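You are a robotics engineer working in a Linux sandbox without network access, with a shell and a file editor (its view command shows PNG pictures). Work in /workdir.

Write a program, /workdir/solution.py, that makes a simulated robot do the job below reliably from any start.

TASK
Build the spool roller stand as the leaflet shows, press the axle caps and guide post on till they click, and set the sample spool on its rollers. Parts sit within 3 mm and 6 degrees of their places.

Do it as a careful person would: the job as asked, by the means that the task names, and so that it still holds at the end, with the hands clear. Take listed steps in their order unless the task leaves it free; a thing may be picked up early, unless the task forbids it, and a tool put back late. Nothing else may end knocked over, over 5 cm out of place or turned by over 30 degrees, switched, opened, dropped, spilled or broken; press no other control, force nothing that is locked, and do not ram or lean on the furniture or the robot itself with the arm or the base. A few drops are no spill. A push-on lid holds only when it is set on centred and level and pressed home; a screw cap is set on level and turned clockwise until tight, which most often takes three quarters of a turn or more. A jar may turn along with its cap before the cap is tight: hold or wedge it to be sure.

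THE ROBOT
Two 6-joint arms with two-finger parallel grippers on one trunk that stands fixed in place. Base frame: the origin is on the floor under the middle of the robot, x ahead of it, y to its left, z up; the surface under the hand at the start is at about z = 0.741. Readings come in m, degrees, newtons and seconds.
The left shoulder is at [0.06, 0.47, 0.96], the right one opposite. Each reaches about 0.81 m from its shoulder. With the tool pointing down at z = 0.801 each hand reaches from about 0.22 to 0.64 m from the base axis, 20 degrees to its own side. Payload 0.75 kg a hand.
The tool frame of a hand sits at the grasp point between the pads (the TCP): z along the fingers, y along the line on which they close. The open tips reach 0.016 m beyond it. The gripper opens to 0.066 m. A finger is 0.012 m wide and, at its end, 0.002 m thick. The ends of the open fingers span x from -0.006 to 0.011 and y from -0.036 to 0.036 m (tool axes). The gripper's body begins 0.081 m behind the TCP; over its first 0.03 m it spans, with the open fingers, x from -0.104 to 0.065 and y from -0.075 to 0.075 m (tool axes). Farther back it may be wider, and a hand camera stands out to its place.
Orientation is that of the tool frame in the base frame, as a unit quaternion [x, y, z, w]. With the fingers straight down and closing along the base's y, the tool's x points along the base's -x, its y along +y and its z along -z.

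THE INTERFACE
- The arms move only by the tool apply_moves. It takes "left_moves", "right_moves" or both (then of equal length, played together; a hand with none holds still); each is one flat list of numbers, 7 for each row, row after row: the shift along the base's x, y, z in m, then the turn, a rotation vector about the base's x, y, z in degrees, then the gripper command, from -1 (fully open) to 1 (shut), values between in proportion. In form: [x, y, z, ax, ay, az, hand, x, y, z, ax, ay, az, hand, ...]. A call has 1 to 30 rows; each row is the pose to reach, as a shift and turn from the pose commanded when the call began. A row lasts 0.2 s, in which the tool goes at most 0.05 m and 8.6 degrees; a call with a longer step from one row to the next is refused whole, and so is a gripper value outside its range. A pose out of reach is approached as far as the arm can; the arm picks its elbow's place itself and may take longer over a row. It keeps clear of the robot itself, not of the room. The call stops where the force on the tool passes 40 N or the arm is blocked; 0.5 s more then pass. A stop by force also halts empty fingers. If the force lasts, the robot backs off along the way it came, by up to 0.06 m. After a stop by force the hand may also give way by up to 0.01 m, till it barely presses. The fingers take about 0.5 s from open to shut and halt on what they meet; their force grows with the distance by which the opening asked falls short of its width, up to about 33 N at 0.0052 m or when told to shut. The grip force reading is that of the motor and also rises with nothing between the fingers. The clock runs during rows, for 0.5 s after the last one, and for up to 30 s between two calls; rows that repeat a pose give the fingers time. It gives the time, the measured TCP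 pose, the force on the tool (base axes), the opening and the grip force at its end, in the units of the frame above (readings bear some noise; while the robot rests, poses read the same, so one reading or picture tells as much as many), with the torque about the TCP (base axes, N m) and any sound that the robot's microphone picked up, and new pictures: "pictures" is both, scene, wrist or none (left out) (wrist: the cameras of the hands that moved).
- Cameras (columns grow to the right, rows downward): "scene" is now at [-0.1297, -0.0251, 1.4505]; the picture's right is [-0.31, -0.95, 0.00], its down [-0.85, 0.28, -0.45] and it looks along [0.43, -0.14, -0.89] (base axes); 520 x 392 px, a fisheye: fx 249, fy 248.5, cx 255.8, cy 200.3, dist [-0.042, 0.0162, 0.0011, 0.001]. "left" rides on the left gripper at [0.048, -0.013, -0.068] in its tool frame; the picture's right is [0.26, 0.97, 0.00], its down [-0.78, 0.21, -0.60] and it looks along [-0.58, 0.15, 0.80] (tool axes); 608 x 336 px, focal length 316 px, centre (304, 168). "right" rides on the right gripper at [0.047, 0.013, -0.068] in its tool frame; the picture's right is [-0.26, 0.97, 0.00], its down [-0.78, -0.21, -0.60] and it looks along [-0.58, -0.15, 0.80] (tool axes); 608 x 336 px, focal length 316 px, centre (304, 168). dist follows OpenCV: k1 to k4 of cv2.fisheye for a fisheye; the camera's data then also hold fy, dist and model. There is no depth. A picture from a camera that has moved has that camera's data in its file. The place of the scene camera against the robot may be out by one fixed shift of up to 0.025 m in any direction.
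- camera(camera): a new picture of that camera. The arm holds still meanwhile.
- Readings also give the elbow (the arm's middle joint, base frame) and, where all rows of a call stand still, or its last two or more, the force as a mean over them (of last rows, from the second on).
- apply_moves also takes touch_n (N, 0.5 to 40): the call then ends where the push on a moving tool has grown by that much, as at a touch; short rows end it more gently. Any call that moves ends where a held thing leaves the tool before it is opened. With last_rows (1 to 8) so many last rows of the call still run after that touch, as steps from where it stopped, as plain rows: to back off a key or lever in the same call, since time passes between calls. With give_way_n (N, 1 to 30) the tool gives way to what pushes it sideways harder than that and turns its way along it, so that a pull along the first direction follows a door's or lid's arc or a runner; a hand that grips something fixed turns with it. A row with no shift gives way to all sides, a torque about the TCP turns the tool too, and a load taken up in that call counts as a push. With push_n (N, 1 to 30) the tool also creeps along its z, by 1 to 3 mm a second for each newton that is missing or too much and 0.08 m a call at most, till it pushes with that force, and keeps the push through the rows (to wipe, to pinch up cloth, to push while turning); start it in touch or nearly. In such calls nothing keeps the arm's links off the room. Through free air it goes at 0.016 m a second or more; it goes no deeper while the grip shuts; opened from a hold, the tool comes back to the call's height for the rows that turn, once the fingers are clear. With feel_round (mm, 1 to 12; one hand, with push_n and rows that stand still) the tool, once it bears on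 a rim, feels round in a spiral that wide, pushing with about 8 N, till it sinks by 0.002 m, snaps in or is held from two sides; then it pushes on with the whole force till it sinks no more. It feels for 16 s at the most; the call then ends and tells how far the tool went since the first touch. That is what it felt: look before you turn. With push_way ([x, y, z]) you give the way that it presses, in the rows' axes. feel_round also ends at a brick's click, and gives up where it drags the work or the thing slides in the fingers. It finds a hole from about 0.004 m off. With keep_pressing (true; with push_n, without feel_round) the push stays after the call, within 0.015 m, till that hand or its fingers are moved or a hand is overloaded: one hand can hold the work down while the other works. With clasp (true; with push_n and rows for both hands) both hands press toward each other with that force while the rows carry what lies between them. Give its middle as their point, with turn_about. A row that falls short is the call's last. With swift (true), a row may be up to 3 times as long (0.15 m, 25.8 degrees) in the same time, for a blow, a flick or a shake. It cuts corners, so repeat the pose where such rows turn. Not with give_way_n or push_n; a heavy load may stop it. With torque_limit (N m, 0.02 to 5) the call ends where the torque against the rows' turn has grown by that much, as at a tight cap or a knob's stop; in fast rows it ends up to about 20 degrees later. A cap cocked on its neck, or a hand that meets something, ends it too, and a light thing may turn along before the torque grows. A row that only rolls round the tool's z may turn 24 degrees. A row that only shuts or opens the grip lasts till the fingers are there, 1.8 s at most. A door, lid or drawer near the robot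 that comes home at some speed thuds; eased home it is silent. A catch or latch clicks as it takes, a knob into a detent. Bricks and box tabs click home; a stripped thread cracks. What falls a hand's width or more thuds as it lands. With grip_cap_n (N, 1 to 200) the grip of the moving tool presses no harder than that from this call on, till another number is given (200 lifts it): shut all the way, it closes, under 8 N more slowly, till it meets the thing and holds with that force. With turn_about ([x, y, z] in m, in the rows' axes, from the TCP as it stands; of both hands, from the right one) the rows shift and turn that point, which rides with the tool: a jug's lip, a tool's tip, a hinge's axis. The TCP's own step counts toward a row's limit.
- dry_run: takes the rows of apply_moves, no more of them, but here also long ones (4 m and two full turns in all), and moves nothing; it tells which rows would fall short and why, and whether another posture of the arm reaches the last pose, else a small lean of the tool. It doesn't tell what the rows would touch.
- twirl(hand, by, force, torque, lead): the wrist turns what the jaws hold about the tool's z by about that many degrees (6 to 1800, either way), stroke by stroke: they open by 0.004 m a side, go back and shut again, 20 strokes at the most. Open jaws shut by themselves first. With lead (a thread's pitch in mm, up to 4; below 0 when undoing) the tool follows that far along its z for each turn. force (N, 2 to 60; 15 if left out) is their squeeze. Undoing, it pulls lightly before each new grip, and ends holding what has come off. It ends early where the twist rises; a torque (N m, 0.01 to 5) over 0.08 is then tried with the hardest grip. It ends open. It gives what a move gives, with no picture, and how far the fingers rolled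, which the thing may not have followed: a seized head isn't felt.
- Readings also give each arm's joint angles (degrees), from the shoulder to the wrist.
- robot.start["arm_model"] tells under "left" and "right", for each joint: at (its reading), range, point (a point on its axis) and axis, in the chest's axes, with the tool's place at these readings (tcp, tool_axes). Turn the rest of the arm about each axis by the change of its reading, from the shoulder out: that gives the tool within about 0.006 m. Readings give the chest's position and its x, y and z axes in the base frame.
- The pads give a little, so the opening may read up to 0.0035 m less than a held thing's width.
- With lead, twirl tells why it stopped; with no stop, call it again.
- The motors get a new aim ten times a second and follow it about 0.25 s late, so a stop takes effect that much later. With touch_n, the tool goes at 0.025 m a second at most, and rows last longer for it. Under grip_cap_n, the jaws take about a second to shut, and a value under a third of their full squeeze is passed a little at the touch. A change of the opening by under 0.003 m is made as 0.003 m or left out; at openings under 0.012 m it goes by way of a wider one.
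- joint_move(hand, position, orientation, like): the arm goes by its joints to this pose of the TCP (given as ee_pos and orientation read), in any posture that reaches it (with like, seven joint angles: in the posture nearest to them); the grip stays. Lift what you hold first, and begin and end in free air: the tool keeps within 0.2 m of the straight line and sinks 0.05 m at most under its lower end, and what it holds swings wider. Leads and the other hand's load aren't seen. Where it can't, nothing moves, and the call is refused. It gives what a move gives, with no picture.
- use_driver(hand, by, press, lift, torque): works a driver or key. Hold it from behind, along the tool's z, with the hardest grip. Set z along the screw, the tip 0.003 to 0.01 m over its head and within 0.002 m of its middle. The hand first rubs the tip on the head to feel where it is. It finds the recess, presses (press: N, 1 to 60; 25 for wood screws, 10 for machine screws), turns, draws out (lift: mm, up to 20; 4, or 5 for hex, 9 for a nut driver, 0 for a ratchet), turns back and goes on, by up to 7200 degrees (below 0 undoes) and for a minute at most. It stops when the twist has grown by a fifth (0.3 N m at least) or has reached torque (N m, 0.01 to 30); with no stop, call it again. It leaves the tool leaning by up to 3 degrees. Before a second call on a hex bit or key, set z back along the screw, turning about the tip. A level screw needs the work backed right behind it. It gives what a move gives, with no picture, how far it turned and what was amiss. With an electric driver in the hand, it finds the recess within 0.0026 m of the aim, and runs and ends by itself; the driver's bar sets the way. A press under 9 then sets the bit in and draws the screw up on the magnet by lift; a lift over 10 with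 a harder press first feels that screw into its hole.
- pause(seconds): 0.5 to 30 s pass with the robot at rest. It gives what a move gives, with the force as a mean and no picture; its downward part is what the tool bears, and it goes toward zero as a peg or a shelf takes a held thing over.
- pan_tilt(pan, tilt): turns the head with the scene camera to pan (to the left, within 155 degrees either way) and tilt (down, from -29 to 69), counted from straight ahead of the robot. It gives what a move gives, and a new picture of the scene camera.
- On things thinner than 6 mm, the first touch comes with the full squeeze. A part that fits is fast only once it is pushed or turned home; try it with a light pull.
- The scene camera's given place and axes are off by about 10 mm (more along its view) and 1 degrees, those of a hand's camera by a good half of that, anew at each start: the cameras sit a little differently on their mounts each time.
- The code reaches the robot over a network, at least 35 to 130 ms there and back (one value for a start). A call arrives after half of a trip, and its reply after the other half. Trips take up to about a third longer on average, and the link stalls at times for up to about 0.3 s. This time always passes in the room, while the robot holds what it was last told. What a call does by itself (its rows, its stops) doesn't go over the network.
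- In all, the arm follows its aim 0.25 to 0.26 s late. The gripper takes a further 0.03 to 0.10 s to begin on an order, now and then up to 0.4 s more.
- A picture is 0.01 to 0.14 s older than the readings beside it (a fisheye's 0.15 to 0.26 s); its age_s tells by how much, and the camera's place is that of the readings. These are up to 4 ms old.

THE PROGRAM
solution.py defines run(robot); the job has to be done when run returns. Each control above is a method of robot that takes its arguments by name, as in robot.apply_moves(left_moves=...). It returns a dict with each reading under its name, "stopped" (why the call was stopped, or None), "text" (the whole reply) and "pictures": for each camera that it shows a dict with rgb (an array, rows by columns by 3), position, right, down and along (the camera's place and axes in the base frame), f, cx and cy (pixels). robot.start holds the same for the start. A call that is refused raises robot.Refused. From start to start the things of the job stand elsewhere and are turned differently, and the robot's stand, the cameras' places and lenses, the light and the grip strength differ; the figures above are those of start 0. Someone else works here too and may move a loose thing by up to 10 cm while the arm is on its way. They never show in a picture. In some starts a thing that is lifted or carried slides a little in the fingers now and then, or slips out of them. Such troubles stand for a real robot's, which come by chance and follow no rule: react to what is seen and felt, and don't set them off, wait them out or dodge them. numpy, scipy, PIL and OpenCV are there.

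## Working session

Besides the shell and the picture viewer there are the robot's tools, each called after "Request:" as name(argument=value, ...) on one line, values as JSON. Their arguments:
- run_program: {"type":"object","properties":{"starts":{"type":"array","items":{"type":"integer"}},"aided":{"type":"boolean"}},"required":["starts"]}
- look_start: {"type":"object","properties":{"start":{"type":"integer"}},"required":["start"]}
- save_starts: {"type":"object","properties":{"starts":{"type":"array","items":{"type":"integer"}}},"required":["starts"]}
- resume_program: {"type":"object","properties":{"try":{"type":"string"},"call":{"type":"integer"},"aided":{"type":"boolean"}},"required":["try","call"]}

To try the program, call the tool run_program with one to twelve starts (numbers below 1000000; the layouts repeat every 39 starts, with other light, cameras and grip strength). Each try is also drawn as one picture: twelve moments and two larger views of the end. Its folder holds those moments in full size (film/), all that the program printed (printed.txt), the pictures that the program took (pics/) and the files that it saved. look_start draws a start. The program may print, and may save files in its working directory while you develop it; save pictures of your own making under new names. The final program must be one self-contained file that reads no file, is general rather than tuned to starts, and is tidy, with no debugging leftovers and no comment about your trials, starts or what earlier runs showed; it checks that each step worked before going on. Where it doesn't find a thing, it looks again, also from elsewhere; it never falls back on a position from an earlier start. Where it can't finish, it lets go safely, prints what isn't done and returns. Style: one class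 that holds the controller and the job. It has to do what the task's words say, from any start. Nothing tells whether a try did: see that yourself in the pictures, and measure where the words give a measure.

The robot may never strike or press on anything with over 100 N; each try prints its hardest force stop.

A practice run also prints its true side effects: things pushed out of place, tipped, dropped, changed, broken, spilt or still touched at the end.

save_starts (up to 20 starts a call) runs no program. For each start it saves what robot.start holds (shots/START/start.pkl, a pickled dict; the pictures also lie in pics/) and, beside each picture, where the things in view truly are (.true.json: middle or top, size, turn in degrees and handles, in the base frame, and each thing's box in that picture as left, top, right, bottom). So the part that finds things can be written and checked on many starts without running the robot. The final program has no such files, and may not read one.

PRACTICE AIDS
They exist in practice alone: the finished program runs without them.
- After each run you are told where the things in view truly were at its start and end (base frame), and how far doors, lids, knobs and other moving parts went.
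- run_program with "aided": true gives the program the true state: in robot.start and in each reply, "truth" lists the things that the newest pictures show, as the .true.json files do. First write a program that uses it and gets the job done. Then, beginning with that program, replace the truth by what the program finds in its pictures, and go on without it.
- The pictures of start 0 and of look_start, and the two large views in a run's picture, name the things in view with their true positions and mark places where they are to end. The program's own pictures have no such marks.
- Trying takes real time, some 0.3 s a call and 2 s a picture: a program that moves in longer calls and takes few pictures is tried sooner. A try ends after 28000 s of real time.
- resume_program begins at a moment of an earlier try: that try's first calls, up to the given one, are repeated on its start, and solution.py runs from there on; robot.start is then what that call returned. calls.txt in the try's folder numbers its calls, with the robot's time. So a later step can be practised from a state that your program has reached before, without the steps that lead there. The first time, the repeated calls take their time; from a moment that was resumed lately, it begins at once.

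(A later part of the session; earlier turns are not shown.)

```bash
cd /workdir && ls && wc -l src/*.py && cat /tmp/a.txt | tail -40 && ls tries 2>/dev/null | tail -8
```

```text
build.sh
pics
runs
shots
solution.py
src
start0
tools
v
   73 src/10_head.py
  108 src/20_arm.py
   91 src/30_solids.py
  166 src/40_parts.py
  238 src/50_vision.py
   95 src/60_plan.py
  165 src/70_control.py
  232 src/72_look.py
  390 src/74_handle.py
  113 src/76_job.py
 1671 total
11 5s (0.37,-0.08,-19) (0.32,-0.02,-90) r1 l0 l0 l0 l0 l0 r1/r1 r1/r1 l0/l0 l0/l0 r0/r0 r0 F[27, 31]
12 5s (0.44,-0.05,-107) (0.42,0.02,-105) l1 l0 l0 l0 l0 l0 r3/r3 r2/r2 l0/l0 l0/l0 r0/r0 r1 F[24, 27]
13 4s (0.46,-0.06,-161) (0.34,0.02,-105) l0 l0 l0 l0 l0 l0 r1/r1 r1/r1 l0/l0 l0/l0 r0/r0 r1 F[27, 31]
14 2s (0.61,0.11,99) None
15 2s (0.47,-0.05,174) None
16 4s (0.42,0.09,145) None
17 4s (0.54,0.14,-63) (0.40,0.04,-105) l0 l0 l0 l0 l0 l0 r2/r3 r1/r2 l0/l0 l0/l0 r0/r0 r2 F[25, 28]
18 2s (0.52,-0.11,-24) None
19 2s (0.56,0.02,54) (0.36,0.00,-90) l1 l0 l0 l0 l0 l0 r2/r2 r1/r1 l0/l0 l0/l0 r0/r0 r0 F[24, 31]
20 11s (0.47,-0.41,-84) None
21 1s (0.40,0.23,-166) None
22 6s (0.48,-0.09,16) (0.36,0.02,-105) l0 l0 l0 l0 l0 l0 r1/r1 r1/r1 l0/l0 l0/l0 r0/r0 r1 F[26, 30]
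23 3s (0.53,-0.01,12) None
24 2s (0.44,-0.02,77) (0.36,0.04,-90) l0 l0 l0 l0 l0 l0 r2/r2 r1/r1 l0/l0 l0/l0 r0/l0 r1 F[24, 31]
25 2s (0.52,-0.01,83) (0.36,-0.04,-105) l2 l0 l0 l0 l0 l0 r2/r2 r1/r1 l0/l0 l0/l0 r0/r0 r0 F[25, 29]
26 4s (0.41,-0.07,39) (0.38,-0.02,-105) l1 l0 l0 l0 l0 l0 r3/r3 r1/r1 l0/l0 l0/l0 r0/r0 r0 F[25, 28]
27 6s (0.49,0.09,169) (0.38,0.04,-105) l0 l0 l0 l0 l0 l0 r2/r2 r1/r1 l0/l0 l0/l0 r0/r0 r2 F[25, 29]
28 4s (0.46,-0.05,46) (0.36,0.04,-105) l0 l0 l0 l0 l0 l0 r1/r2 r1/r2 l0/l0 l0/l0 r0/r0 r1 F[26, 30]
29 4s (0.39,0.10,90) (0.38,0.06,-90) l0 l0 l0 l0 l0 l0 r4/r3 r1/r1 l0/l0 l0/l0 r0/l0 r1 F[23, 29]
30 5s (0.51,0.02,-151) (0.38,0.02,-105) l0 l0 l0 l0 l0 l0 r2/r2 r2/r2 l0/l0 l0/l0 r0/r0 r1 F[25, 29]
31 5s (0.55,-0.08,93) (0.32,-0.04,-105) l1 l0 l0 l0 l0 l0 r1/r1 r1/r1 l0/l0 l0/l0 r0/r0 r0 F[27, 31]
32 3s (0.53,-0.03,175) (0.36,0.00,-105) l0 l0 l0 l0 l0 l0 r2/r2 r1/r1 l0/l0 l0/l0 r0/r0 r0 F[26, 29]
33 4s (0.41,0.06,53) (0.40,0.02,-105) l0 l0 l0 l0 l0 l0 r2/r2 r1/r1 l0/l0 l0/l0 l1/r0 r1 F[24, 28]
34 4s (0.56,-0.07,-38) (0.38,0.00,-90) l1 l0 l0 l0 l0 l0 r3/r3 r1/r1 l0/l0 l0/l0 r0/r0 r0 F[23, 29]
35 6s (0.46,0.03,153) (0.34,0.02,-90) l0 l0 l0 l0 l0 l0 r2/r2 r1/r1 l0/l0 l0/l0 r0/l0 r0 F[26, 31]
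36 3s (0.57,0.00,-178) (0.42,0.04,-90) l1 l0 l0 l0 l0 l0 r5/r5 r2/r2 l0/l0 l0/l0 r0/l0 r1 F[21, 26]
37 5s (0.45,0.01,-141) None
38 4s (0.47,0.01,49) (0.38,0.02,-105) l0 l0 l0 l0 l0 l0 r2/r2 r1/r1 l0/l0 l0/l0 r0/r0 r1 F[25, 29]
```

```bash
cd /workdir && cat src/10_head.py src/20_arm.py src/30_solids.py src/40_parts.py
```

```text
"""Builds the spool roller stand with two arms.

The hand cameras fit solid models of the parts to their pictures, so every grasp and every
insertion is aimed by what the hand sees, not by what its motors read. Lengths are in metres and
angles in radians; the solid models are written in millimetres.
"""
from functools import cache, partial
from itertools import product, tee
from types import SimpleNamespace as Record

import cv2
import numpy as np
from numpy.linalg import inv, norm
from scipy.linalg import block_diag
from scipy.spatial.transform import Rotation

MM = 0.001
DEG = np.pi / 180
X, Y, Z = np.eye(3)
HANDS = ('left', 'right')


# ---------------------------------------------------------------- poses

def pose(shift=(0, 0, 0), turn=(0, 0, 0)):
    """The 4 x 4 matrix of a rotation vector followed by a shift."""
    T = np.eye(4)
    T[:3, :3] = cv2.Rodrigues(np.array(turn, float))[0]
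    T[:3, 3] = shift
    return T


def nudge(step):
    """The pose of six numbers: a shift and a rotation vector."""
    return pose(step[:3], step[3:])


def twist(T):
    """The shift and rotation vector of a pose."""
    return np.r_[T[:3, 3], Rotation.from_matrix(T[:3, :3]).as_rotvec()]


def apply(T, points):
    return np.asarray(points) @ T[:3, :3].T + T[:3, 3]


def gap(A, B):
    """Shift and turn that lead from pose A to pose B, in the axes that both are given in."""
    return np.r_[B[:3, 3] - A[:3, 3], twist(B @ inv(A))[3:]]


def moved(T, step):
    """Pose T shifted, and turned about its own origin, in the axes that it is given in."""
    result = pose(turn=step[3:]) @ T
    result[:3, 3] = T[:3, 3] + step[:3]
    return result


def frame(origin, z, y):
    """The pose with this z axis whose y axis lies nearest to the given one."""
    x = unit(np.cross(y, z))
    return np.vstack([np.c_[x, np.cross(unit(z), x), unit(z), origin], [0, 0, 0, 1]])


def turns(axis, count):
    """So many evenly spaced turns about an axis."""
    return np.array([pose(turn=axis * 2 * np.pi * k / count) for k in range(count)])


def unit(v):
    return v / (norm(v, axis=-1, keepdims=True) + 1e-12)


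# ---------------------------------------------------------------- the arms

SHOULDER = {'left': np.array([0.06, 0.47, 0.96]), 'right': np.array([0.06, -0.47, 0.96])}
LINKS = np.array([[0, 0, 0], [0, 0, 0], [0.05955, 0, 0.3], [0, 0, 0.3], [0, 0, 0], [0, 0, 0]])
AXES = np.array([Z, Y, Y, Z, Y, Z])
TOOL_LENGTH = 0.19974
JOINT_SIGNS = {'left': np.array([-1, 1, 1, -1, 1, -1]), 'right': np.ones(6)}
JOINT_LOW = np.radians([-120, -80, 30, -130, 14, -168])
JOINT_HIGH = np.radians([120, 66, 165, 130, 122, 168])
STIFFNESS = np.array([1.25, 4.7, 3.8, 1.2, 1.85, 0.25]) / DEG


def chain(side, q):
    """The frames of the six joints and of the tool."""
    frames, T = [], pose(SHOULDER[side])
    for link, axis, angle in zip(LINKS, AXES, q):
        T = T @ pose(link, axis * angle)
        frames.append(T)
    return np.array(frames + [T @ pose(Z * TOOL_LENGTH)])


def forward(side, q):
    return chain(side, q)[6]


def jacobian(side, q, point):
    """The shift and turn that each joint gives to a point that rides with the tool."""
    frames = chain(side, q)[:6]
    axes = np.einsum('jab,jb->ja', frames[:, :3, :3], AXES)
    return np.hstack([np.cross(axes, point - frames[:, :3, 3]), axes]).T


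def sag(side, q):
    """How far the arm's own weight bends each joint."""
    frames = chain(side, q)
    limbs = [unit(frames[2, :3, 3] - frames[1, :3, 3]), frames[2, :3, 2], frames[6, :3, 2]]
    moments = [[0, 5.6, 0, 0, 0, 0], [0, 2.1, 2.1, 0, 0, 0], [0, 0.5, 0.5, 0.5, 0.5, 0]]
    return (np.cross(limbs, -Z) @ jacobian(side, q, 0)[3:] * moments).sum(0) / STIFFNESS


def wrench(force, offset=(0, 0, 0)):
    """A force that acts at an offset from the fingertips, with its moment about them."""
    return np.r_[force, np.cross(offset, force)]


def lead(side, q, push):
    """How far the motors must lead the joints to bear the arm and to exert a wrench."""
    return jacobian(side, q, apply(forward(side, q), FINGERTIPS)).T @ push / STIFFNESS - sag(side, q)


def strength(side, point, way):
    """The most newtons with which the soft waist joint lets an arm push at a point."""
    return 7 * DEG * STIFFNESS[0] / max(abs(np.cross(point - SHOULDER[side], way)[2]), 0.28)


def friction(side, q):
    """How far each joint trails its motor when it slides."""
    return np.radians([0.28, 0.27, 0.2, 0.08, 0.08, 0.24]) + abs(sag(side, q)) * [0, 0.38, 0.38, 0, 0, 0]


def softness(side, q, way):
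    """How far the fingertips yield along a direction for each newton."""
    return ((way @ jacobian(side, q, apply(forward(side, q), FINGERTIPS))[:3]) ** 2 / STIFFNESS).sum()


def inverse(side, T):
    """Joint angles, elbow up and wrist unflipped, for a tool pose or an array of them."""
    wrist = T[..., :3, 3] - TOOL_LENGTH * T[..., :3, 2] - SHOULDER[side]
    upper, lower, span = norm(LINKS[2]), norm(LINKS[3]), norm(wrist, axis=-1)
    crook = np.arctan2(LINKS[2, 0], LINKS[2, 2])
    waist = np.arctan2(wrist[..., 1], wrist[..., 0])
    shoulder = np.arccos(wrist[..., 2] / span) - crook - np.arccos(
        np.clip((span ** 2 + upper ** 2 - lower ** 2) / (2 * span * upper), -1, 1))
    elbow = crook + np.arccos(np.clip((span ** 2 - upper ** 2 - lower ** 2) / (2 * upper * lower), -1, 1))
    pitch = shoulder + elbow
    forearm = np.stack([np.cos(waist) * np.sin(pitch), np.sin(waist) * np.sin(pitch), np.cos(pitch)], -1)
    hinge = np.stack([-np.sin(waist), np.cos(waist), 0 * waist], -1)
    R = np.stack([np.cross(hinge, forearm), hinge, forearm], -2) @ T[..., :3, :3]
    return np.stack([waist, shoulder, elbow, np.arctan2(R[..., 1, 2], R[..., 0, 2]),
                     np.arccos(np.clip(R[..., 2, 2], -1, 1)), np.arctan2(R[..., 2, 1], -R[..., 2, 0])], -1)


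def strain(side, T):
    """How awkward tool poses are: stretched, leaning or near a joint's end. Infinite out of reach."""
    q = inverse(side, T)
    leeway = np.minimum(q - JOINT_LOW, JOINT_HIGH - q).min(-1)
    cramps = [(70 * DEG - q[..., 2]) / (28 * DEG), 1.5 - q[..., 4] / (20 * DEG), 1.5 - leeway / (8 * DEG)]
    cost = (np.maximum(cramps, 0) ** 2).sum(0) + 0.05 * (q[..., 3] ** 2 + q[..., 5] ** 2) + 2 * (1 + T[..., 2, 2])
    return np.where(leeway > 0, cost, np.inf)


def row_count(side, a, b):
    """How many rows of a moderate length lead from one set of joint angles to another."""
    tools = [forward(side, q) for q in np.linspace(a, b, 7)]
    steps = np.array([gap(T, U) for T, U in zip(tools, tools[1:])]).reshape(6, 2, 3)
    return 6 * (norm(steps, axis=2) / [40 * MM, 7.5 * DEG]).max()


def read_joints(side, reply):
    """The joint readings, sharpened by the finer reading of the tool's pose."""
    q = np.radians(np.delete(reply[side + '_joint angles'], 2)) * JOINT_SIGNS[side]
    tool = pose(reply[side + '_ee_pos'], Rotation.from_quat(reply[side + '_orientation']).as_rotvec())
    weight = np.repeat([1 / (0.07 * MM), 1 / (0.05 * DEG)], 3)
    rows = np.vstack([jacobian(side, q, tool[:3, 3]) * weight[:, None], np.eye(6) / (0.035 * DEG)])
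    misfit = np.r_[gap(forward(side, q), tool) * weight, np.zeros(6)]
    return q + np.linalg.lstsq(rows, misfit, rcond=None)[0]


# ---------------------------------------------------------------- solid models

def prism(axis, low, high, outline, far_outline=None):
    """A convex solid between two outlines across an axis, as its two rings of corners."""
    rings = (low, outline), (high, outline if far_outline is None else far_outline)
    return np.vstack([np.insert(np.array(ring, float), axis, at, axis=1) for at, ring in rings])


def rectangle(a0, a1, b0, b1):
    return [(a0, b0), (a1, b0), (a1, b1), (a0, b1)]


def box(x0, x1, y0, y1, z0, z1):
    return prism(2, z0, z1, rectangle(x0, x1, y0, y1))


def polygon(radius, corners=24):
    angles = np.arange(corners) * 2 * np.pi / corners
    return radius * np.c_[np.cos(angles), np.sin(angles)]


def cylinder(radius, low, high, far_radius=None, corners=24):
    """A cylinder or cone along x."""
    return prism(0, low, high, polygon(radius, corners), polygon(far_radius or radius, corners))


def make_shape(spacing, **solids_by_colour):
    """The union of convex solids: their bounding planes, and points along the edges that lie bare."""
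    solids, colours, planes, edges = [], [], [], []
    for colour, group in solids_by_colour.items():
        for corners in group:
            corners, n = corners * MM, len(corners) // 2
            ring = np.arange(n)
            after = (ring + 1) % n
            a, b, c = corners[np.vstack([np.c_[ring, after, after + n], ring[:3] * n // 3, ring[:3] * n // 3 + n]).T]
            normals = unit(np.cross(unit(b - a), unit(c - a)))
            normals *= np.sign(((a - corners.mean(0)) * normals).sum(1))[:, None]
            for i, j in zip(ring, after):
                for start, end, face in (i, i + n, ring[i - 1]), (i, j, n), (i + n, j + n, n + 1):
                    run = corners[end] - corners[start]
                    count = max(1, int(norm(run) / (spacing * MM)))
                    edges += [np.r_[corners[start] + run * (k + 0.5) / count, unit(run), normals[i], normals[face],
                                    len(solids)] for k in range(count)]
            planes.append(np.c_[normals, -(normals * a).sum(1)])
            solids.append(corners)
            colours.append(colour)
    shape = Record(spacing=spacing * MM, solids=solids, colours=np.array(colours), corners=np.vstack(solids),
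                   planes=np.vstack(planes).astype(np.float32), starts=np.cumsum([0] + [len(p) for p in planes[:-1]]))
    shape.radius, shape.low, shape.high = norm(shape.corners, axis=1).max(), shape.corners.min(0), shape.corners.max(0)
    points, runs, one, other, solid = np.split(np.array(edges), [3, 6, 9, 12], axis=1)
    bare = np.ones(len(points), bool)
    for face, beyond in (one, other), (other, one):
        outward = unit(beyond - face * (face * beyond).sum(1, keepdims=True))
        bare &= distance(shape, points + 0.1 * MM * outward - 0.002 * MM * face) > 0
    shape.points, shape.runs, shape.faces = points[bare], runs[bare], np.array([one[bare], other[bare]])
    shape.paint = shape.colours[solid[bare, 0].astype(int)]
    return shape


def distance(shape, points):
    """About how far points lie outside a shape; negative inside."""
    heights = points.astype(np.float32) @ shape.planes[:, :3].T + shape.planes[:, 3]
    return np.maximum.reduceat(heights, shape.starts, axis=-1).min(-1)


def touches(shape, points, margin):
    """Whether any of the points comes within a margin of a shape."""
    near = points[((points > shape.low - margin) & (points < shape.high + margin)).all(1)]
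    return len(near) > 0 and distance(shape, near).min() < margin


def collide(shape, T, other, U, margin):
    """Whether two shapes at their poses come within a margin of each other."""
    sides = (shape, other, inv(T) @ U), (other, shape, inv(U) @ T)
    for a, b, relative in sides:
        corners = apply(relative, b.corners)
        if (corners.min(0) > a.high + margin).any() or (corners.max(0) < a.low - margin).any():
            return False
    return any(touches(a, apply(relative, b.points), margin) for a, b, relative in sides)


def cast(shape, eye, points):
    """The share of the way from the eye to each point at which the ray enters the shape, or infinity."""
    slopes = (points - eye).astype(np.float32) @ shape.planes[:, :3].T
    slopes[slopes == 0] = 1e-12
    shares = -(shape.planes[:, :3] @ eye + shape.planes[:, 3] + 0.02 * MM).astype(np.float32) / slopes
    enter = np.maximum.reduceat(np.where(slopes < 0, shares, 0), shape.starts, axis=1)
    leave = np.minimum.reduceat(np.where(slopes > 0, shares, np.inf), shape.starts, axis=1)
    return np.where(enter < leave, enter, np.inf).min(1)


# ---------------------------------------------------------------- the hand and the kit

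FINGERTIPS = np.array([3.7, 0, 16]) * MM


def finger_solids(opening):
    tip = prism(2, -36, 16, rectangle(-19.97, 19.07, 5.14, 24.61), rectangle(-1.26, 8.73, 0, 1.56))
    root = prism(1, 5.1, 27, [(19, -36), (30, -51), (33, -60), (30, -70), (-31, -70), (-20, -36)])
    return [[(solid + Y * opening / 2) * [1, side, 1] for side in (1, -1)] for solid in (tip, root)]


@cache
def finger_shape(opening):
    """The fingers as the hand's camera sees them, at an opening in millimetres."""
    tips, roots = finger_solids(opening)
    return make_shape(1.5, black=tips, unseen=roots)


@cache
def hand_shapes(opening):
    """The fingers and, with room to spare, the camera, rail, bracket and wrist."""
    body = [box(30, 67, -27, 27, -110, -63), box(-35, 35, -81, 81, -135, -66), box(-108, 0, -30, 30, -130, -77),
            prism(2, -240, -110, polygon(48, 8))]
    return [make_shape(3, black=sum(finger_solids(opening), [])), make_shape(8, black=body)]


def vee(thickness, length, height, mouth, bottom):
    """A V block across x; the first, second and fourth measures are halves."""
    return [prism(0, -thickness, thickness, [(0, 3), (s * length, 3), (s * length, height), (s * mouth, height),
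                                             (0, bottom)]) for s in (1, -1)]


def pocket():
    """A V block between two notched and chamfered walls."""
    wall = np.array([(3.92, 3), (6.83, 3), (6.83, 25), (5.25, 25), (3.92, 21.16)])
    return (vee(3.92, 16.16, 21.66, 13.25, 8) + [box(s * 3.92, s * 6.83, -5.57, 5.57, 3, 17.67) for s in (1, -1)]
            + [prism(1, e * 5.57, e * 16.16, wall * [s, 1]) for e, s in product((1, -1), repeat=2)])


def socket():
    wall = np.array([(6.25, 3), (9.43, 3), (9.43, 17.69), (7.33, 17.69), (6.25, 16.19)])
    return [prism(axis, -9.43, 9.43, wall * [s, 1]) - Y * 67.05 for axis, s in product((0, 1), (1, -1))]


def pairs(solids, x, ys, z=0):
    """Copies of solids on both sides of the middle, in rows."""
    return [solid + [s * x, y, z] for solid, s, y in product(solids, (1, -1), ys)]


def at(x=0, y=0, z=0, turn=(0, 0, 0)):
    """A pose in millimetres and degrees."""
    return pose(np.array([x, y, z]) * MM, np.radians(turn))


def pinches(point, closing, width, leans, beyond=0, cost=0, spare=9, ways=(1, -1)):
    """Grips from above that close on a point, lean about the closing line and reach beyond the point."""
    grips = []
    for lean, way in product(leans, ways):
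        along = apply(pose(turn=closing * lean * DEG), -Z)
        tool = frame((point + along * beyond) * MM, along, way * closing) @ pose(-FINGERTIPS)
        grips.append(Record(tool=tool, width=width * MM, opening=round(width + spare), cost=cost))
    return grips


def vice(end, side, way, span, lean=40):
    """The tool pose with one fingertip hooked behind a roller's V block and the other so far out on the axis."""
    outer, inner = np.array([(14 + span, side * 3.5, 23.5), (14, side * 9.5, 14.5)]) * MM
    closing = unit(outer - inner)
    along = apply(pose(turn=closing * -side * lean * DEG), closing * closing[2] - Z)
    tips = frame((outer + inner) / 2, along, way * closing)
    return end @ tips @ pose(5 * MM * X * np.sign(tips[1, 0] * side) - FINGERTIPS)


def vices(end, span, opening):
    """The grips that squeeze an axle's head or cap toward the stand."""
    return [Record(tool=vice(end, side, way, span), opening=opening, cost=0, end=end, side=side,
                   at_span=partial(vice, end, side, way)) for side, way in product((1, -1), repeat=2)]


def pocket_holds(x, y):
    """The grips on a bearing's pocket that leave the most room for the other hand."""
    return [grip for lean in (36, 42, 48, 54)
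            for grip in pinches((x, y, 13), Y, 32, [lean * np.sign(x)], cost=(54 - lean) / 12, spare=8)]


def make_kind(name, colour, shape, rests, grips=(), alike=turns(X, 1), freedom=None, weight=0.2, holds=()):
    """A kind of thing: how it looks, rests on a table and is gripped, which turns leave it alike or are free."""
    return Record(name=name, colour=colour, shape=shape, rests=rests, grips=grips, alike=alike,
                  freedom=alike if freedom is None else freedom, weight=weight, holds=holds)


ROUND = turns(X, 48)
BEARING = make_kind(
    'bearing', 'blue', make_shape(1, steel=[cylinder(10.9, -3.4, 3.4)],
                                  blue=[cylinder(9.4, s * 3.3, s * 3.5) for s in (1, -1)]),
    rests=[at(z=3.5, turn=Y * 90), at(z=11)], alike=ROUND,
    grips=[grip for beyond, cost in ((-5, 0), (-6, 0.3), (-7, 1))
           for grip in pinches((0, 0, 0), X, 7, [0], beyond, cost, ways=[1])])
ROLLER = make_kind(
    'roller', 'purple', make_shape(1.5, purple=[cylinder(11.86, -25.15, 25.15), cylinder(14.72, 25.15, 27.77),
                                                cylinder(14.72, -27.77, -25.15)]),
    rests=[at(z=15), at(z=28, turn=Y * 90)], alike=ROUND,
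    grips=pinches((0, 0, 0), Y, 24, range(-50, 51, 10), 5, ways=[1]))
for two_ended in BEARING, ROLLER:
    two_ended.alike = two_ended.freedom = np.vstack([ROUND, ROUND @ at(turn=Z * 180)])
AXLE = make_kind(
    'axle', 'orange', make_shape(1.5, orange=[cylinder(9.7, 42, 56, corners=6)],
                                 steel=[cylinder(3.7, -52, 42, corners=16), cylinder(1.6, -55.5, -52, 3.7, 16)]),
    rests=[at(z=6.5, turn=Y * -2.8)], alike=turns(X, 6), freedom=ROUND, weight=0.4,
    grips=pinches((49, 0, 0), X, 14, range(-30, 30, 10), -4.4, spare=7))
CAP = make_kind(
    'axle cap', 'black', make_shape(1, black=[cylinder(9.85, -6.16, 6.16, corners=6)]
                                    + [cylinder(9.85, s * 6.16, s * 6.95, 8.9, 6) for s in (1, -1)]),
    rests=[at(z=8.5), at(z=7, turn=Y * 90), at(z=7, turn=Y * -90)], alike=turns(X, 6), freedom=ROUND,
    grips=pinches((-1.5, 0, 0), Y, 19.5, range(-45, 46, 10), 3))
POST = make_kind(
    'guide post', 'orange', make_shape(1, orange=[box(-6, 6, -6, 6, -32.6, 23.4),
                                                  prism(1, -6.01, 6.01, polygon(9.9)) + Z * 23.4]),
    rests=[at(z=33.5), at(z=6, turn=X * 90), at(z=8.3, turn=Y * 86)], alike=turns(Z, 2),
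    grips=pinches((0, 0, 8), Y, 12, range(-50, 51, 10), spare=14))
SPOOL = make_kind(
    'spool', 'green', make_shape(4, black=[cylinder(70, s * 20.2, s * 22.5, corners=48) for s in (1, -1)],
                                 green=[cylinder(57, -20.2, 20.2, corners=48)]),
    rests=[at(z=70)], alike=ROUND, weight=2.5, grips=pinches((0, 0, 0), X, 45, [0], -38, spare=20))
BASE = make_kind(
    'base', 'yellow', make_shape(2, yellow=[box(-42.6, 42.6, -79.6, 79.6, 2.26, 4.68)] + socket() + pairs(
        pocket(), 35.95, (-20, 60)) + pairs(vee(3.06, 13.96, 16.73, 10.92, 5.6), 17.05, (-20, 60))),
    rests=[at()], weight=0.8,
    grips=[grip for point, closing, width, cost in (
        ((0, -67, 11), X, 19, 0.6), ((0, -67, 11), Y, 19, 0.3), ((36, -20, 12), X, 14, 0), ((-36, -20, 12), X, 14, 0),
        ((36, -20, 13), Y, 32, 0), ((-36, -20, 13), Y, 32, 0), ((36, 60, 12), X, 14, 0.5), ((-36, 60, 12), X, 14, 0.5),
        ((36, 60, 13), Y, 32, 0.3), ((-36, 60, 13), Y, 32, 0.3))
        for grip in pinches(point, closing, width, range(-48, 49, 12), cost=cost, spare=8)])
BEARING_RACK = make_kind(
    'bearing rack', 'purple', make_shape(2.5, grey=[box(-75.3, 75.3, -130.2, 130.2, 1, 3)] + pairs(
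        pocket(), 36, (-105, -40), -4) + pairs(vee(3.06, 13.96, 16.73, 10.92, 5.6), 17.05, (30, 100), -1.1)),
    rests=[at()], holds=[(BEARING, at(x, y, 20)) for y in (-105, -40) for x in (36, -36)]
    + [(ROLLER, at(0, y, 22)) for y in (30, 100)])
AXLE_RACK = make_kind(
    'axle rack', 'green', make_shape(2.5, grey=[box(-75.5, 75.5, -125.2, 125.2, 1, 3)]
                                     + pairs(vee(3, 9, 19.1, 6, 12.8), 30, (-108, -55))),
    rests=[at()], holds=[(AXLE, at(3, y, 18)) for y in (-108, -55)] + [(SPOOL, at(0, 53.3, 74))])
LEAFLET = make_shape(20, unseen=[prism(0, -450, 450, [(0, 0), (250, 0), (250, 280), (180, 280)])])


def make_step(kind, seat, way, depth, nose=0 * X, short=0, presses=(), holds=()):
    """A step of the leaflet: a part's seat on the base, the way out of it and how far out the part is free.

    The part goes in nose first and is let go so far short of its seat. Any of the presses then drives
    it home, while the other hand steadies the base by one of the holds.
    """
    return Record(kind=kind, seat=seat, way=way, depth=depth * MM, nose=nose * MM, short=short * MM,
                  presses=presses, holds=holds)


ROWS = 60, -20
STEPS = [
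    *(make_step(BEARING, at(x, y, 24), Z, 13) for y in ROWS for x in (36, -36)),
    *(make_step(ROLLER, at(0, y, 23), Z, 18) for y in ROWS),
    *(make_step(AXLE, at(1, y, 23.8), X, 95, -52 * X, 17, vices(at(y=y), 60, 66), pocket_holds(-36, y)) for y in ROWS),
    *(make_step(CAP, at(-51.5, y, 24), -X, 11, 4 * X, 1, vices(at(y=y, turn=Z * 180), 47, 57), pocket_holds(36, y))
      for y in ROWS),
    make_step(POST, at(0, -67, 38.5), Z, 13, -33 * Z, 1, pinches((0, -67, 76), Y, 0, range(-20, 21, 10), spare=0)),
    make_step(SPOOL, at(0, 20, 96), Z, 10)]
```

```bash
cd /workdir && cat src/50_vision.py src/60_plan.py
```

```text
# ---------------------------------------------------------------- seeing

HUES = {'yellow': (30, 64, 0.5), 'orange': (-8, 26, 0.5), 'purple': (255, 315, 0.35),
        'green': (68, 135, 0.4), 'blue': (195, 240, 0.35)}
PALETTE = ['nothing', *HUES, 'black', 'grey', 'steel', 'unseen']
TINTS = {'yellow': (0.5, 0.5, -1.1), 'orange': (1.0, -0.6, -0.5), 'purple': (0.9, -2.1, 1.1),
         'green': (-0.4, 1.1, -0.8), 'blue': (-1.6, 0.0, 1.5), 'black': (-0.15, -0.2, -0.15)}


def make_view(rgb, camera, focal, centre):
    """A pinhole picture, balanced so that the table is white, with the camera's pose."""
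    rgb = rgb.astype(np.float32)
    sample = rgb[::4, ::4].reshape(-1, 3)
    greys = sample[np.ptp(sample, axis=1) <= 0.35 * sample.max(1)]
    white = greys[greys.sum(1) >= np.percentile(greys.sum(1), 70)].mean(0) if len(greys) else 255
    rgb /= white + 1
    return Record(rgb=rgb, camera=camera, focal=focal, centre=np.array(centre), hidden=np.zeros(rgb.shape[:2], bool),
                  grain=np.median(np.abs(np.diff(rgb.mean(2)))))


def has_colour(rgb, colour, strictness=1):
    """Which pixels show one of the parts' colours."""
    hue, saturation, value = np.moveaxis(cv2.cvtColor(np.maximum(rgb, 0), cv2.COLOR_RGB2HSV), -1, 0)
    if colour == 'black':
        return (value < 0.45) & (saturation * value < 0.08)
    low, high, least = HUES[colour]
    return ((hue - low) % 360 < high - low) & (saturation > least * strictness) & (saturation * value > 0.07)


def project(view, points):
    """Pixels and depths of points."""
    local = apply(inv(view.camera), points)
    return local[..., :2] / np.maximum(local[..., 2:], 2 * MM) * view.focal + view.centre, local[..., 2]


def backproject(view, pixel, height):
    """The point at a height that a pixel shows."""
    ray = view.camera[:3, :3] @ np.r_[(np.asarray(pixel) - view.centre) / view.focal, 1]
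    return view.camera[:3, 3] + ray * (height - view.camera[2, 3]) / min(ray[2], -0.05)


def render(view, bodies):
    """A picture of (shape, pose) bodies, later ones in front: for each pixel its number in PALETTE."""
    image = np.zeros(view.hidden.shape, np.uint8)
    for shape, T in bodies:
        solids = [(*project(view, apply(T, corners)), paint) for corners, paint in zip(shape.solids, shape.colours)]
        for pixels, depths, paint in sorted(solids, key=lambda solid: -solid[1].mean()):
            if depths.mean() > 0:
                outline = cv2.convexHull(np.round(pixels * 8).astype(np.int32))
                cv2.fillConvexPoly(image, outline, PALETTE.index(paint), cv2.LINE_8, 3)
    return image


def placed(group, T):
    return [(shape, T @ offset) for shape, offset in group]


def grown(mask, pixels):
    disc = cv2.getStructuringElement(cv2.MORPH_ELLIPSE, (2 * pixels + 1,) * 2)
    return cv2.dilate(mask.astype(np.uint8), disc) > 0


def unobstructed(view, points, bodies):
    """Which points lie in the picture with neither a finger nor another thing in front."""
    pixels, depths = project(view, points)
    free = (depths > 0.01) & (pixels > 3).all(1) & (pixels < np.array(view.hidden.shape[::-1]) - 4).all(1)
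    free[free] = ~view.hidden[tuple(np.round(pixels[free, ::-1]).astype(int).T)]
    eye = view.camera[:3, 3]
    rays = unit(points - eye)
    for shape, T in bodies:
        near = free & (norm(np.cross(rays, T[:3, 3] - eye), axis=1) < shape.radius)
        if near.any():
            free[near] = cast(shape, apply(inv(T), eye), apply(inv(T), points[near])) > 0.99
    return free


def visible_edges(view, shape, T, bodies):
    """The edge points of a shape that a view should show, each with the outward direction in the picture."""
    eye = apply(inv(T), view.camera[:3, 3])
    sight = unit(eye - shape.points)
    one, other = (shape.faces * sight).sum(2)
    outline = one * other < 0
    crease = (one > 0.15) & (other > 0.15) & ((shape.faces[0] * shape.faces[1]).sum(1) < 0.85)
    index = np.flatnonzero(outline | crease)
    index = index[unobstructed(view, apply(T, shape.points[index]), bodies)]
    index = index[cast(shape, eye, shape.points[index]) > 0.995]
    points = shape.points[index]
    outward = unit(np.cross(sight[index], shape.runs[index]))
    outward *= np.sign((outward * (shape.faces[0] + shape.faces[1] * outline[:, None])[index]).sum(1) + 1e-9)[:, None]
    pixel = outward * norm(points - eye, axis=1)[:, None] / view.focal
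    outer = outline[index]
    for apart in 1, 3.5:
        outer[outer] = np.isinf(cast(shape, eye, (points + apart * pixel)[outer]))
    outer = np.where(shape.paint[index] == 'blue', other[index] > 0.35, outer)
    here, onward, beside = project(view, apply(T, [points, points + shape.spacing * shape.runs[index], points + pixel]))[0]
    across = unit((onward - here)[:, ::-1] * [1, -1])
    across *= np.sign((across * (beside - here)).sum(1))[:, None]
    size = np.minimum(norm(onward - here, axis=1) / 2, 1) * (shape.paint[index] != 'unseen')
    return Record(points=points, across=across, size=size, outer=outer, paint=shape.paint[index])


def find_edges(view, edges, T, reach):
    """Where the picture shows each edge point, within so many pixels across it, and how much that counts."""
    pixels = project(view, apply(T, edges.points))[0]
    if not len(pixels):
        return pixels, np.zeros(0)
    offsets = np.arange(-reach - 2, reach + 2.1, 0.5)
    grid = (pixels[:, None] + edges.across[:, None] * offsets[:, None]).astype(np.float32)
    lines = cv2.remap(view.rgb, grid[..., 0], grid[..., 1], cv2.INTER_CUBIC, borderMode=cv2.BORDER_REPLICATE)
    drops = lines[:, 2:-4] - lines[:, 4:-2]
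    strength = np.abs(drops.mean(2))
    worth = np.where(edges.outer, 1.0, 0.3 * (reach < 3.5)) * edges.size
    for colour in TINTS.keys() & set(edges.paint):
        own = (edges.paint == colour) & edges.outer
        if own.any():
            inside = has_colour(lines[own], colour, 0.6)[:, :-6] | (colour == 'black')
            strength[own] = (drops[own] @ np.float32(TINTS[colour])) * inside
    strength *= cv2.remap(np.uint8(~view.hidden), grid[:, 3:-3, 0], grid[:, 3:-3, 1], cv2.INTER_NEAREST)
    before, here, after = strength[:, :-2], strength[:, 1:-1], strength[:, 2:]
    offsets = offsets[4:-4]
    peaks = here * (here >= before) * (here >= after)
    best = np.arange(len(peaks)), np.argmax(peaks * np.exp(-0.5 * (offsets / reach) ** 2), axis=1)
    between = (before - after)[best] / ((before - 2 * here + after)[best] - 1e-9)
    found = pixels + edges.across * (offsets[best[1]] + 0.25 * np.clip(between, -1, 1))[:, None]
    return found, worth * (peaks[best] > max(0.025, 4 * view.grain))


def edge_equations(view, edges, T, found):
    """The misfit of edge points in pixels, and its change with a shift and turn of the shape."""
    points = apply(T, edges.points)
    pixels, depths = project(view, points)
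    slope = np.c_[edges.across * view.focal, -(edges.across * (pixels - view.centre)).sum(1)] / depths[:, None]
    slope = slope @ view.camera[:3, :3].T
    return ((pixels - found) * edges.across).sum(1), np.c_[slope, np.cross(points - T[:3, 3], slope)]


def fit(sights, guess, prior, reaches, jolt=np.zeros(6)):
    """Fits one pose to sights: a view, the group of bodies that it shows, and others that may be in the way."""
    T = moved(guess, jolt)
    for reach in reaches:
        matches = []
        for view, group, others in sights:
            for number, (shape, offset) in enumerate(group):
                edges = visible_edges(view, shape, T @ offset, [*others, *placed(group[:number] + group[number + 1:], T)])
                edges.points = apply(offset, edges.points)
                matches.append((view, edges, *find_edges(view, edges, T, reach)))
        worth = np.concatenate([match[3] for match in matches])
        for _ in range(4):
            misfit, rows = map(np.concatenate, zip(*[edge_equations(v, e, T, found) for v, e, found, _ in matches]))
            weights = worth / (1 + (4 * misfit / reach) ** 2) / (reach / 2) ** 2
            information = rows.T @ (rows * weights[:, None])
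            T = moved(T, -np.linalg.solve(information + prior, rows.T @ (weights * misfit) + prior @ gap(guess, T)))
    counted = np.concatenate([edges.outer * edges.size for _, edges, _, _ in matches])
    agreeing = counted[(worth > 0) & (np.abs(misfit) < 1)].sum()
    return Record(pose=T, information=information, shown=counted.sum(), support=agreeing / max(counted.sum(), 1))


def certainty(spreads, T=np.eye(4), axes=None):
    """The inverse covariance of pose T from three spreads in millimetres and three in degrees.

    They count along the base's axes, or along and about the axes of the given frame.
    """
    rows = np.eye(6)
    if axes is not None:
        rows[:3, 3:] = np.cross(axes[:3, 3] - T[:3, 3], np.eye(3))
        rows = np.kron(np.eye(2), axes[:3, :3].T) @ rows
    rows /= (np.array(spreads) * np.repeat([MM, DEG], 3))[:, None]
    return rows.T @ rows


def search(view, group, poses, reach, seen, painted):
    """Slides each pose over the table by up to so many pixels, till the group's colours best cover the picture's."""
    margin, results = reach + 8, []
    seen = np.pad(seen, margin).astype(np.float32)
    painted = {colour: np.pad(mask, margin) * seen for colour, mask in painted.items()}
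    for T in poses:
        image = render(view, placed(group, T))
        x, y, w, h = cv2.boundingRect(image)
        if w < 2:
            continue
        window = np.s_[y:y + h + 2 * margin, x:x + w + 2 * margin]
        both, either = 0, 1
        for colour, mask in painted.items():
            stamp = np.pad(image[y:y + h, x:x + w] == PALETTE.index(colour), 8)
            common, shown, around = (cv2.matchTemplate(a[window], b.astype(np.float32), cv2.TM_CCORR)
                                     for a, b in ((mask, stamp), (seen, stamp), (mask, grown(stamp, 8))))
            both, either = both + common, either + 0.8 * shown + 0.2 * float(stamp.sum()) + around - common
        _, overlap, _, shift = cv2.minMaxLoc(both / either)
        middle = backproject(view, project(view, T[:3, 3])[0] + shift - reach, T[2, 3])
        results.append(Record(overlap=overlap, pose=pose(middle - T[:3, 3]) @ T))
    return sorted(results, key=lambda result: -result.overlap)


def detect(view, kind, group, rests, table, others):
    """Poses on the table that would explain the patches of a thing's colour in a view, the best first."""
    colours = TINTS.keys() & {paint for shape, _ in group for paint in shape.colours}
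    painted = {colour: has_colour(view.rgb, colour) for colour in colours}
    seen = ~view.hidden & ~grown(render(view, others) == PALETTE.index(kind.colour), 4)
    middle = np.vstack([apply(offset, corners) for shape, offset in group
                        for corners, paint in zip(shape.solids, shape.colours) if paint == kind.colour]).mean(0)
    apart = 40 if kind is BEARING_RACK else 3
    count, patches = cv2.connectedComponents(np.uint8(grown(painted[kind.colour] & seen, apart)))
    patches, results = patches * (painted[kind.colour] & seen), []
    for number, rest in product(np.argsort(-np.bincount(patches.ravel(), minlength=count)[1:])[:12] + 1, rests):
        pixels = np.argwhere(patches == number)[:, ::-1]
        point = backproject(view, pixels.mean(0), table + apply(rest, middle)[2])
        poses = pose(point) @ turns(Z, 36) @ pose(-apply(rest, middle)) @ rest
        areas = [(render(view, placed(group, T)) == PALETTE.index(kind.colour)).sum() for T in poses[::5]]
        if norm(point[:2]) < 0.9 and max(8, 0.25 * min(areas)) < len(pixels) < 2.5 * max(areas):
            found = [result for result in search(view, group, poses, 12 + apart, seen, painted) if result.overlap > 0.4]
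            for _ in range(3):
                results += found[:1]
                found = [result for result in found if norm(gap(result.pose, found[0].pose)[3:]) > 45 * DEG]
    return sorted(results, key=lambda result: -result.overlap)


def solve_offsets(arms, sights):
    """The joint offsets under which all sights show one level base; also their certainty, the base and the misfit."""
    first = sights[0]
    base = twist(forward(first.arm.side, first.reading + first.arm.offset) @ first.base)
    guess = np.r_[arms[0].offset, arms[1].offset, base[[0, 1, 2, 5]]]
    prior, state = block_diag(arms[0].sureness, arms[1].sureness, np.zeros((4, 4))), guess.copy()
    for round_ in range(8):
        base, normal, pull, misfits = pose(state[12:15], Z * state[15]), prior.copy(), prior @ (state - guess), []
        for sight in sights:
            side, columns = sight.arm.side, np.arange(6) + 6 * HANDS.index(sight.arm.side)
            q, rows = sight.reading + state[columns], np.zeros((6, 16))
            error = gap(base, forward(side, q) @ sight.base)
            rows[:, columns], rows[:, 12:] = jacobian(side, q, base[:3, 3]), -np.eye(6)[:, [0, 1, 2, 5]]
            weight = inv(inv(sight.information) + inv(certainty((0.3, 0.3, 0.3, 0.15, 0.15, 0.15))))
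            weight /= 1 + (round_ > 2) * error @ weight @ error / 30
            normal, pull = normal + rows.T @ weight @ rows, pull + rows.T @ weight @ error
            misfits.append(norm(error[:2]))
        state -= np.linalg.solve(normal, pull)
    spread = inv(normal)
    return state[:12].reshape(2, 6), [inv(spread[k:k + 6, k:k + 6]) for k in (0, 6)], base, max(misfits)


# ---------------------------------------------------------------- planning

BACK_OFF = pose(-Z * 45 * MM)
LIFT = Z * 32 * MM
RUN_UP = 8 * MM


def hand_bodies(tool, opening):
    return [(shape, tool) for shape in hand_shapes(opening)]


def is_clear(side, tool, opening, obstacles, table, margin=0.5 * MM, loads=()):
    """Whether hand, forearm and loads keep a margin from the table and from (shape, pose) obstacles."""
    bodies = hand_bodies(tool, opening) + [(shape, tool @ T) for shape, T in loads]
    if min(apply(T, shape.corners)[:, 2].min() for shape, T in bodies) < table + margin:
        return False
    forearm = np.linspace(*chain(side, inverse(side, tool))[2:4, :3, 3], 12)
    return not any(any(collide(shape, T, other, U, margin) for shape, T in bodies)
                   or touches(other, apply(inv(U), forearm), 45 * MM) for other, U in obstacles)


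def make_station(kind, poses, way_out, table, obstacles, seat=()):
    """A place where a thing is gripped or let go in any of these poses, with the strain of each hand and grip.

    The bodies of the seat may touch the thing, but not the hand.
    """
    tools = poses @ np.array([grip.tool for grip in kind.grips])[:, None]
    upright = tools[..., 2, 2] < -0.5
    way = np.array([tools[upright], tools[upright] @ BACK_OFF, pose(way_out) @ tools[upright]])
    costs = np.full((2,) + upright.shape, np.inf)
    costs[:, upright] = [strain(side, way).max(0) for side in HANDS]
    return Record(kind=kind, poses=poses, way_out=way_out, table=table, obstacles=obstacles, seat=list(seat),
                  costs=costs, checked=np.zeros(costs.shape, bool))


def serves(side, grip, T, station):
    """Whether the hand gets to and from a thing at pose T, both empty and with the thing."""
    tool, shape, bodies = T @ grip.tool, station.kind.shape, station.seat + station.obstacles
    carried = [pose(station.way_out * share) @ tool for share in (1, 0.5)]
    loads = [(shape, inv(grip.tool))] if station.way_out.any() else []
    return (is_clear(side, carried[0], grip.opening, station.obstacles, station.table, 4 * MM, loads)
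            and all(is_clear(side, U, grip.opening, bodies + [(shape, T)], station.table) for U in (tool, tool @ BACK_OFF))
            and all(is_clear(side, U, grip.opening, bodies, station.table) for U in carried))


def grip_costs(*stations):
    """For each hand and grip, the least cost of serving all stations that is not ruled out yet."""
    return sum(station.costs.min(2) for station in stations) + [grip.cost for grip in stations[0].kind.grips]


def choose_grip(*stations, limit=np.inf):
    """The best hand and grip that serve all stations, with the thing's pose at each; or None."""
    while True:
        costs = grip_costs(*stations)
        hand, number = np.unravel_index(costs.argmin(), costs.shape)
        plan = Record(cost=costs.min(), side=HANDS[hand], grip=stations[0].kind.grips[number], poses=[])
        if plan.cost >= limit:
            return None
        for station in stations:
            choice = hand, number, station.costs[hand, number].argmin()
            plan.poses.append(station.poses[choice[2]])
            if not (station.checked[choice] or serves(plan.side, plan.grip, plan.poses[-1], station)):
                station.costs[choice] = np.inf
                break
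            station.checked[choice] = True
        else:
            return plan


def choose_touch(side, grips, base, obstacles, table):
    """The easiest of these grips on the stand that a hand has room for, or None."""
    plans = [Record(side=side, grip=grip, way=base @ grip.tool @ np.array([np.eye(4), BACK_OFF])) for grip in grips]
    for plan in plans:
        plan.cost = strain(side, plan.way).max() - 2 * (1 + plan.way[0, 2, 2]) + plan.grip.cost
    return next((plan for plan in sorted(plans, key=lambda plan: plan.cost) if plan.cost < np.inf
                 and all(is_clear(side, T, plan.grip.opening, obstacles, table) for T in plan.way)), None)


def free_spots(kind, outline, obstacles, table, pitch, yaws):
    """The poses in which a thing stands apart from all obstacles, with its middle inside an outline."""
    def cells(points):
        return np.clip(points[..., :2] / (2 * MM) + 600, 0, 1199).astype(np.int32)

    inside, taken = np.zeros((2, 1200, 1200), np.uint8)
    cv2.fillConvexPoly(inside, cv2.convexHull(cells(outline)), 1)
    for shape, T in obstacles:
        cv2.fillConvexPoly(taken, cv2.convexHull(cells(apply(T, shape.corners))), 1)
    firm, free = ~grown(1 - inside, 12).T, (grown(inside, 20) & ~grown(taken, 5)).T
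    middles = np.array([(x, y, table) for x, y in product(np.arange(-1, 1, pitch), repeat=2)])
    poses = np.array([pose(middle) @ yaws @ kind.rests[0]
                      for middle in middles[firm[tuple(cells(middles).T)]]]).reshape(-1, 4, 4)
    rim = np.array(list(product(*np.linspace(kind.shape.low, kind.shape.high, 7).T)))
    return np.array([T for T in poses if free[tuple(cells(apply(T, rim)).T)].all()])
```

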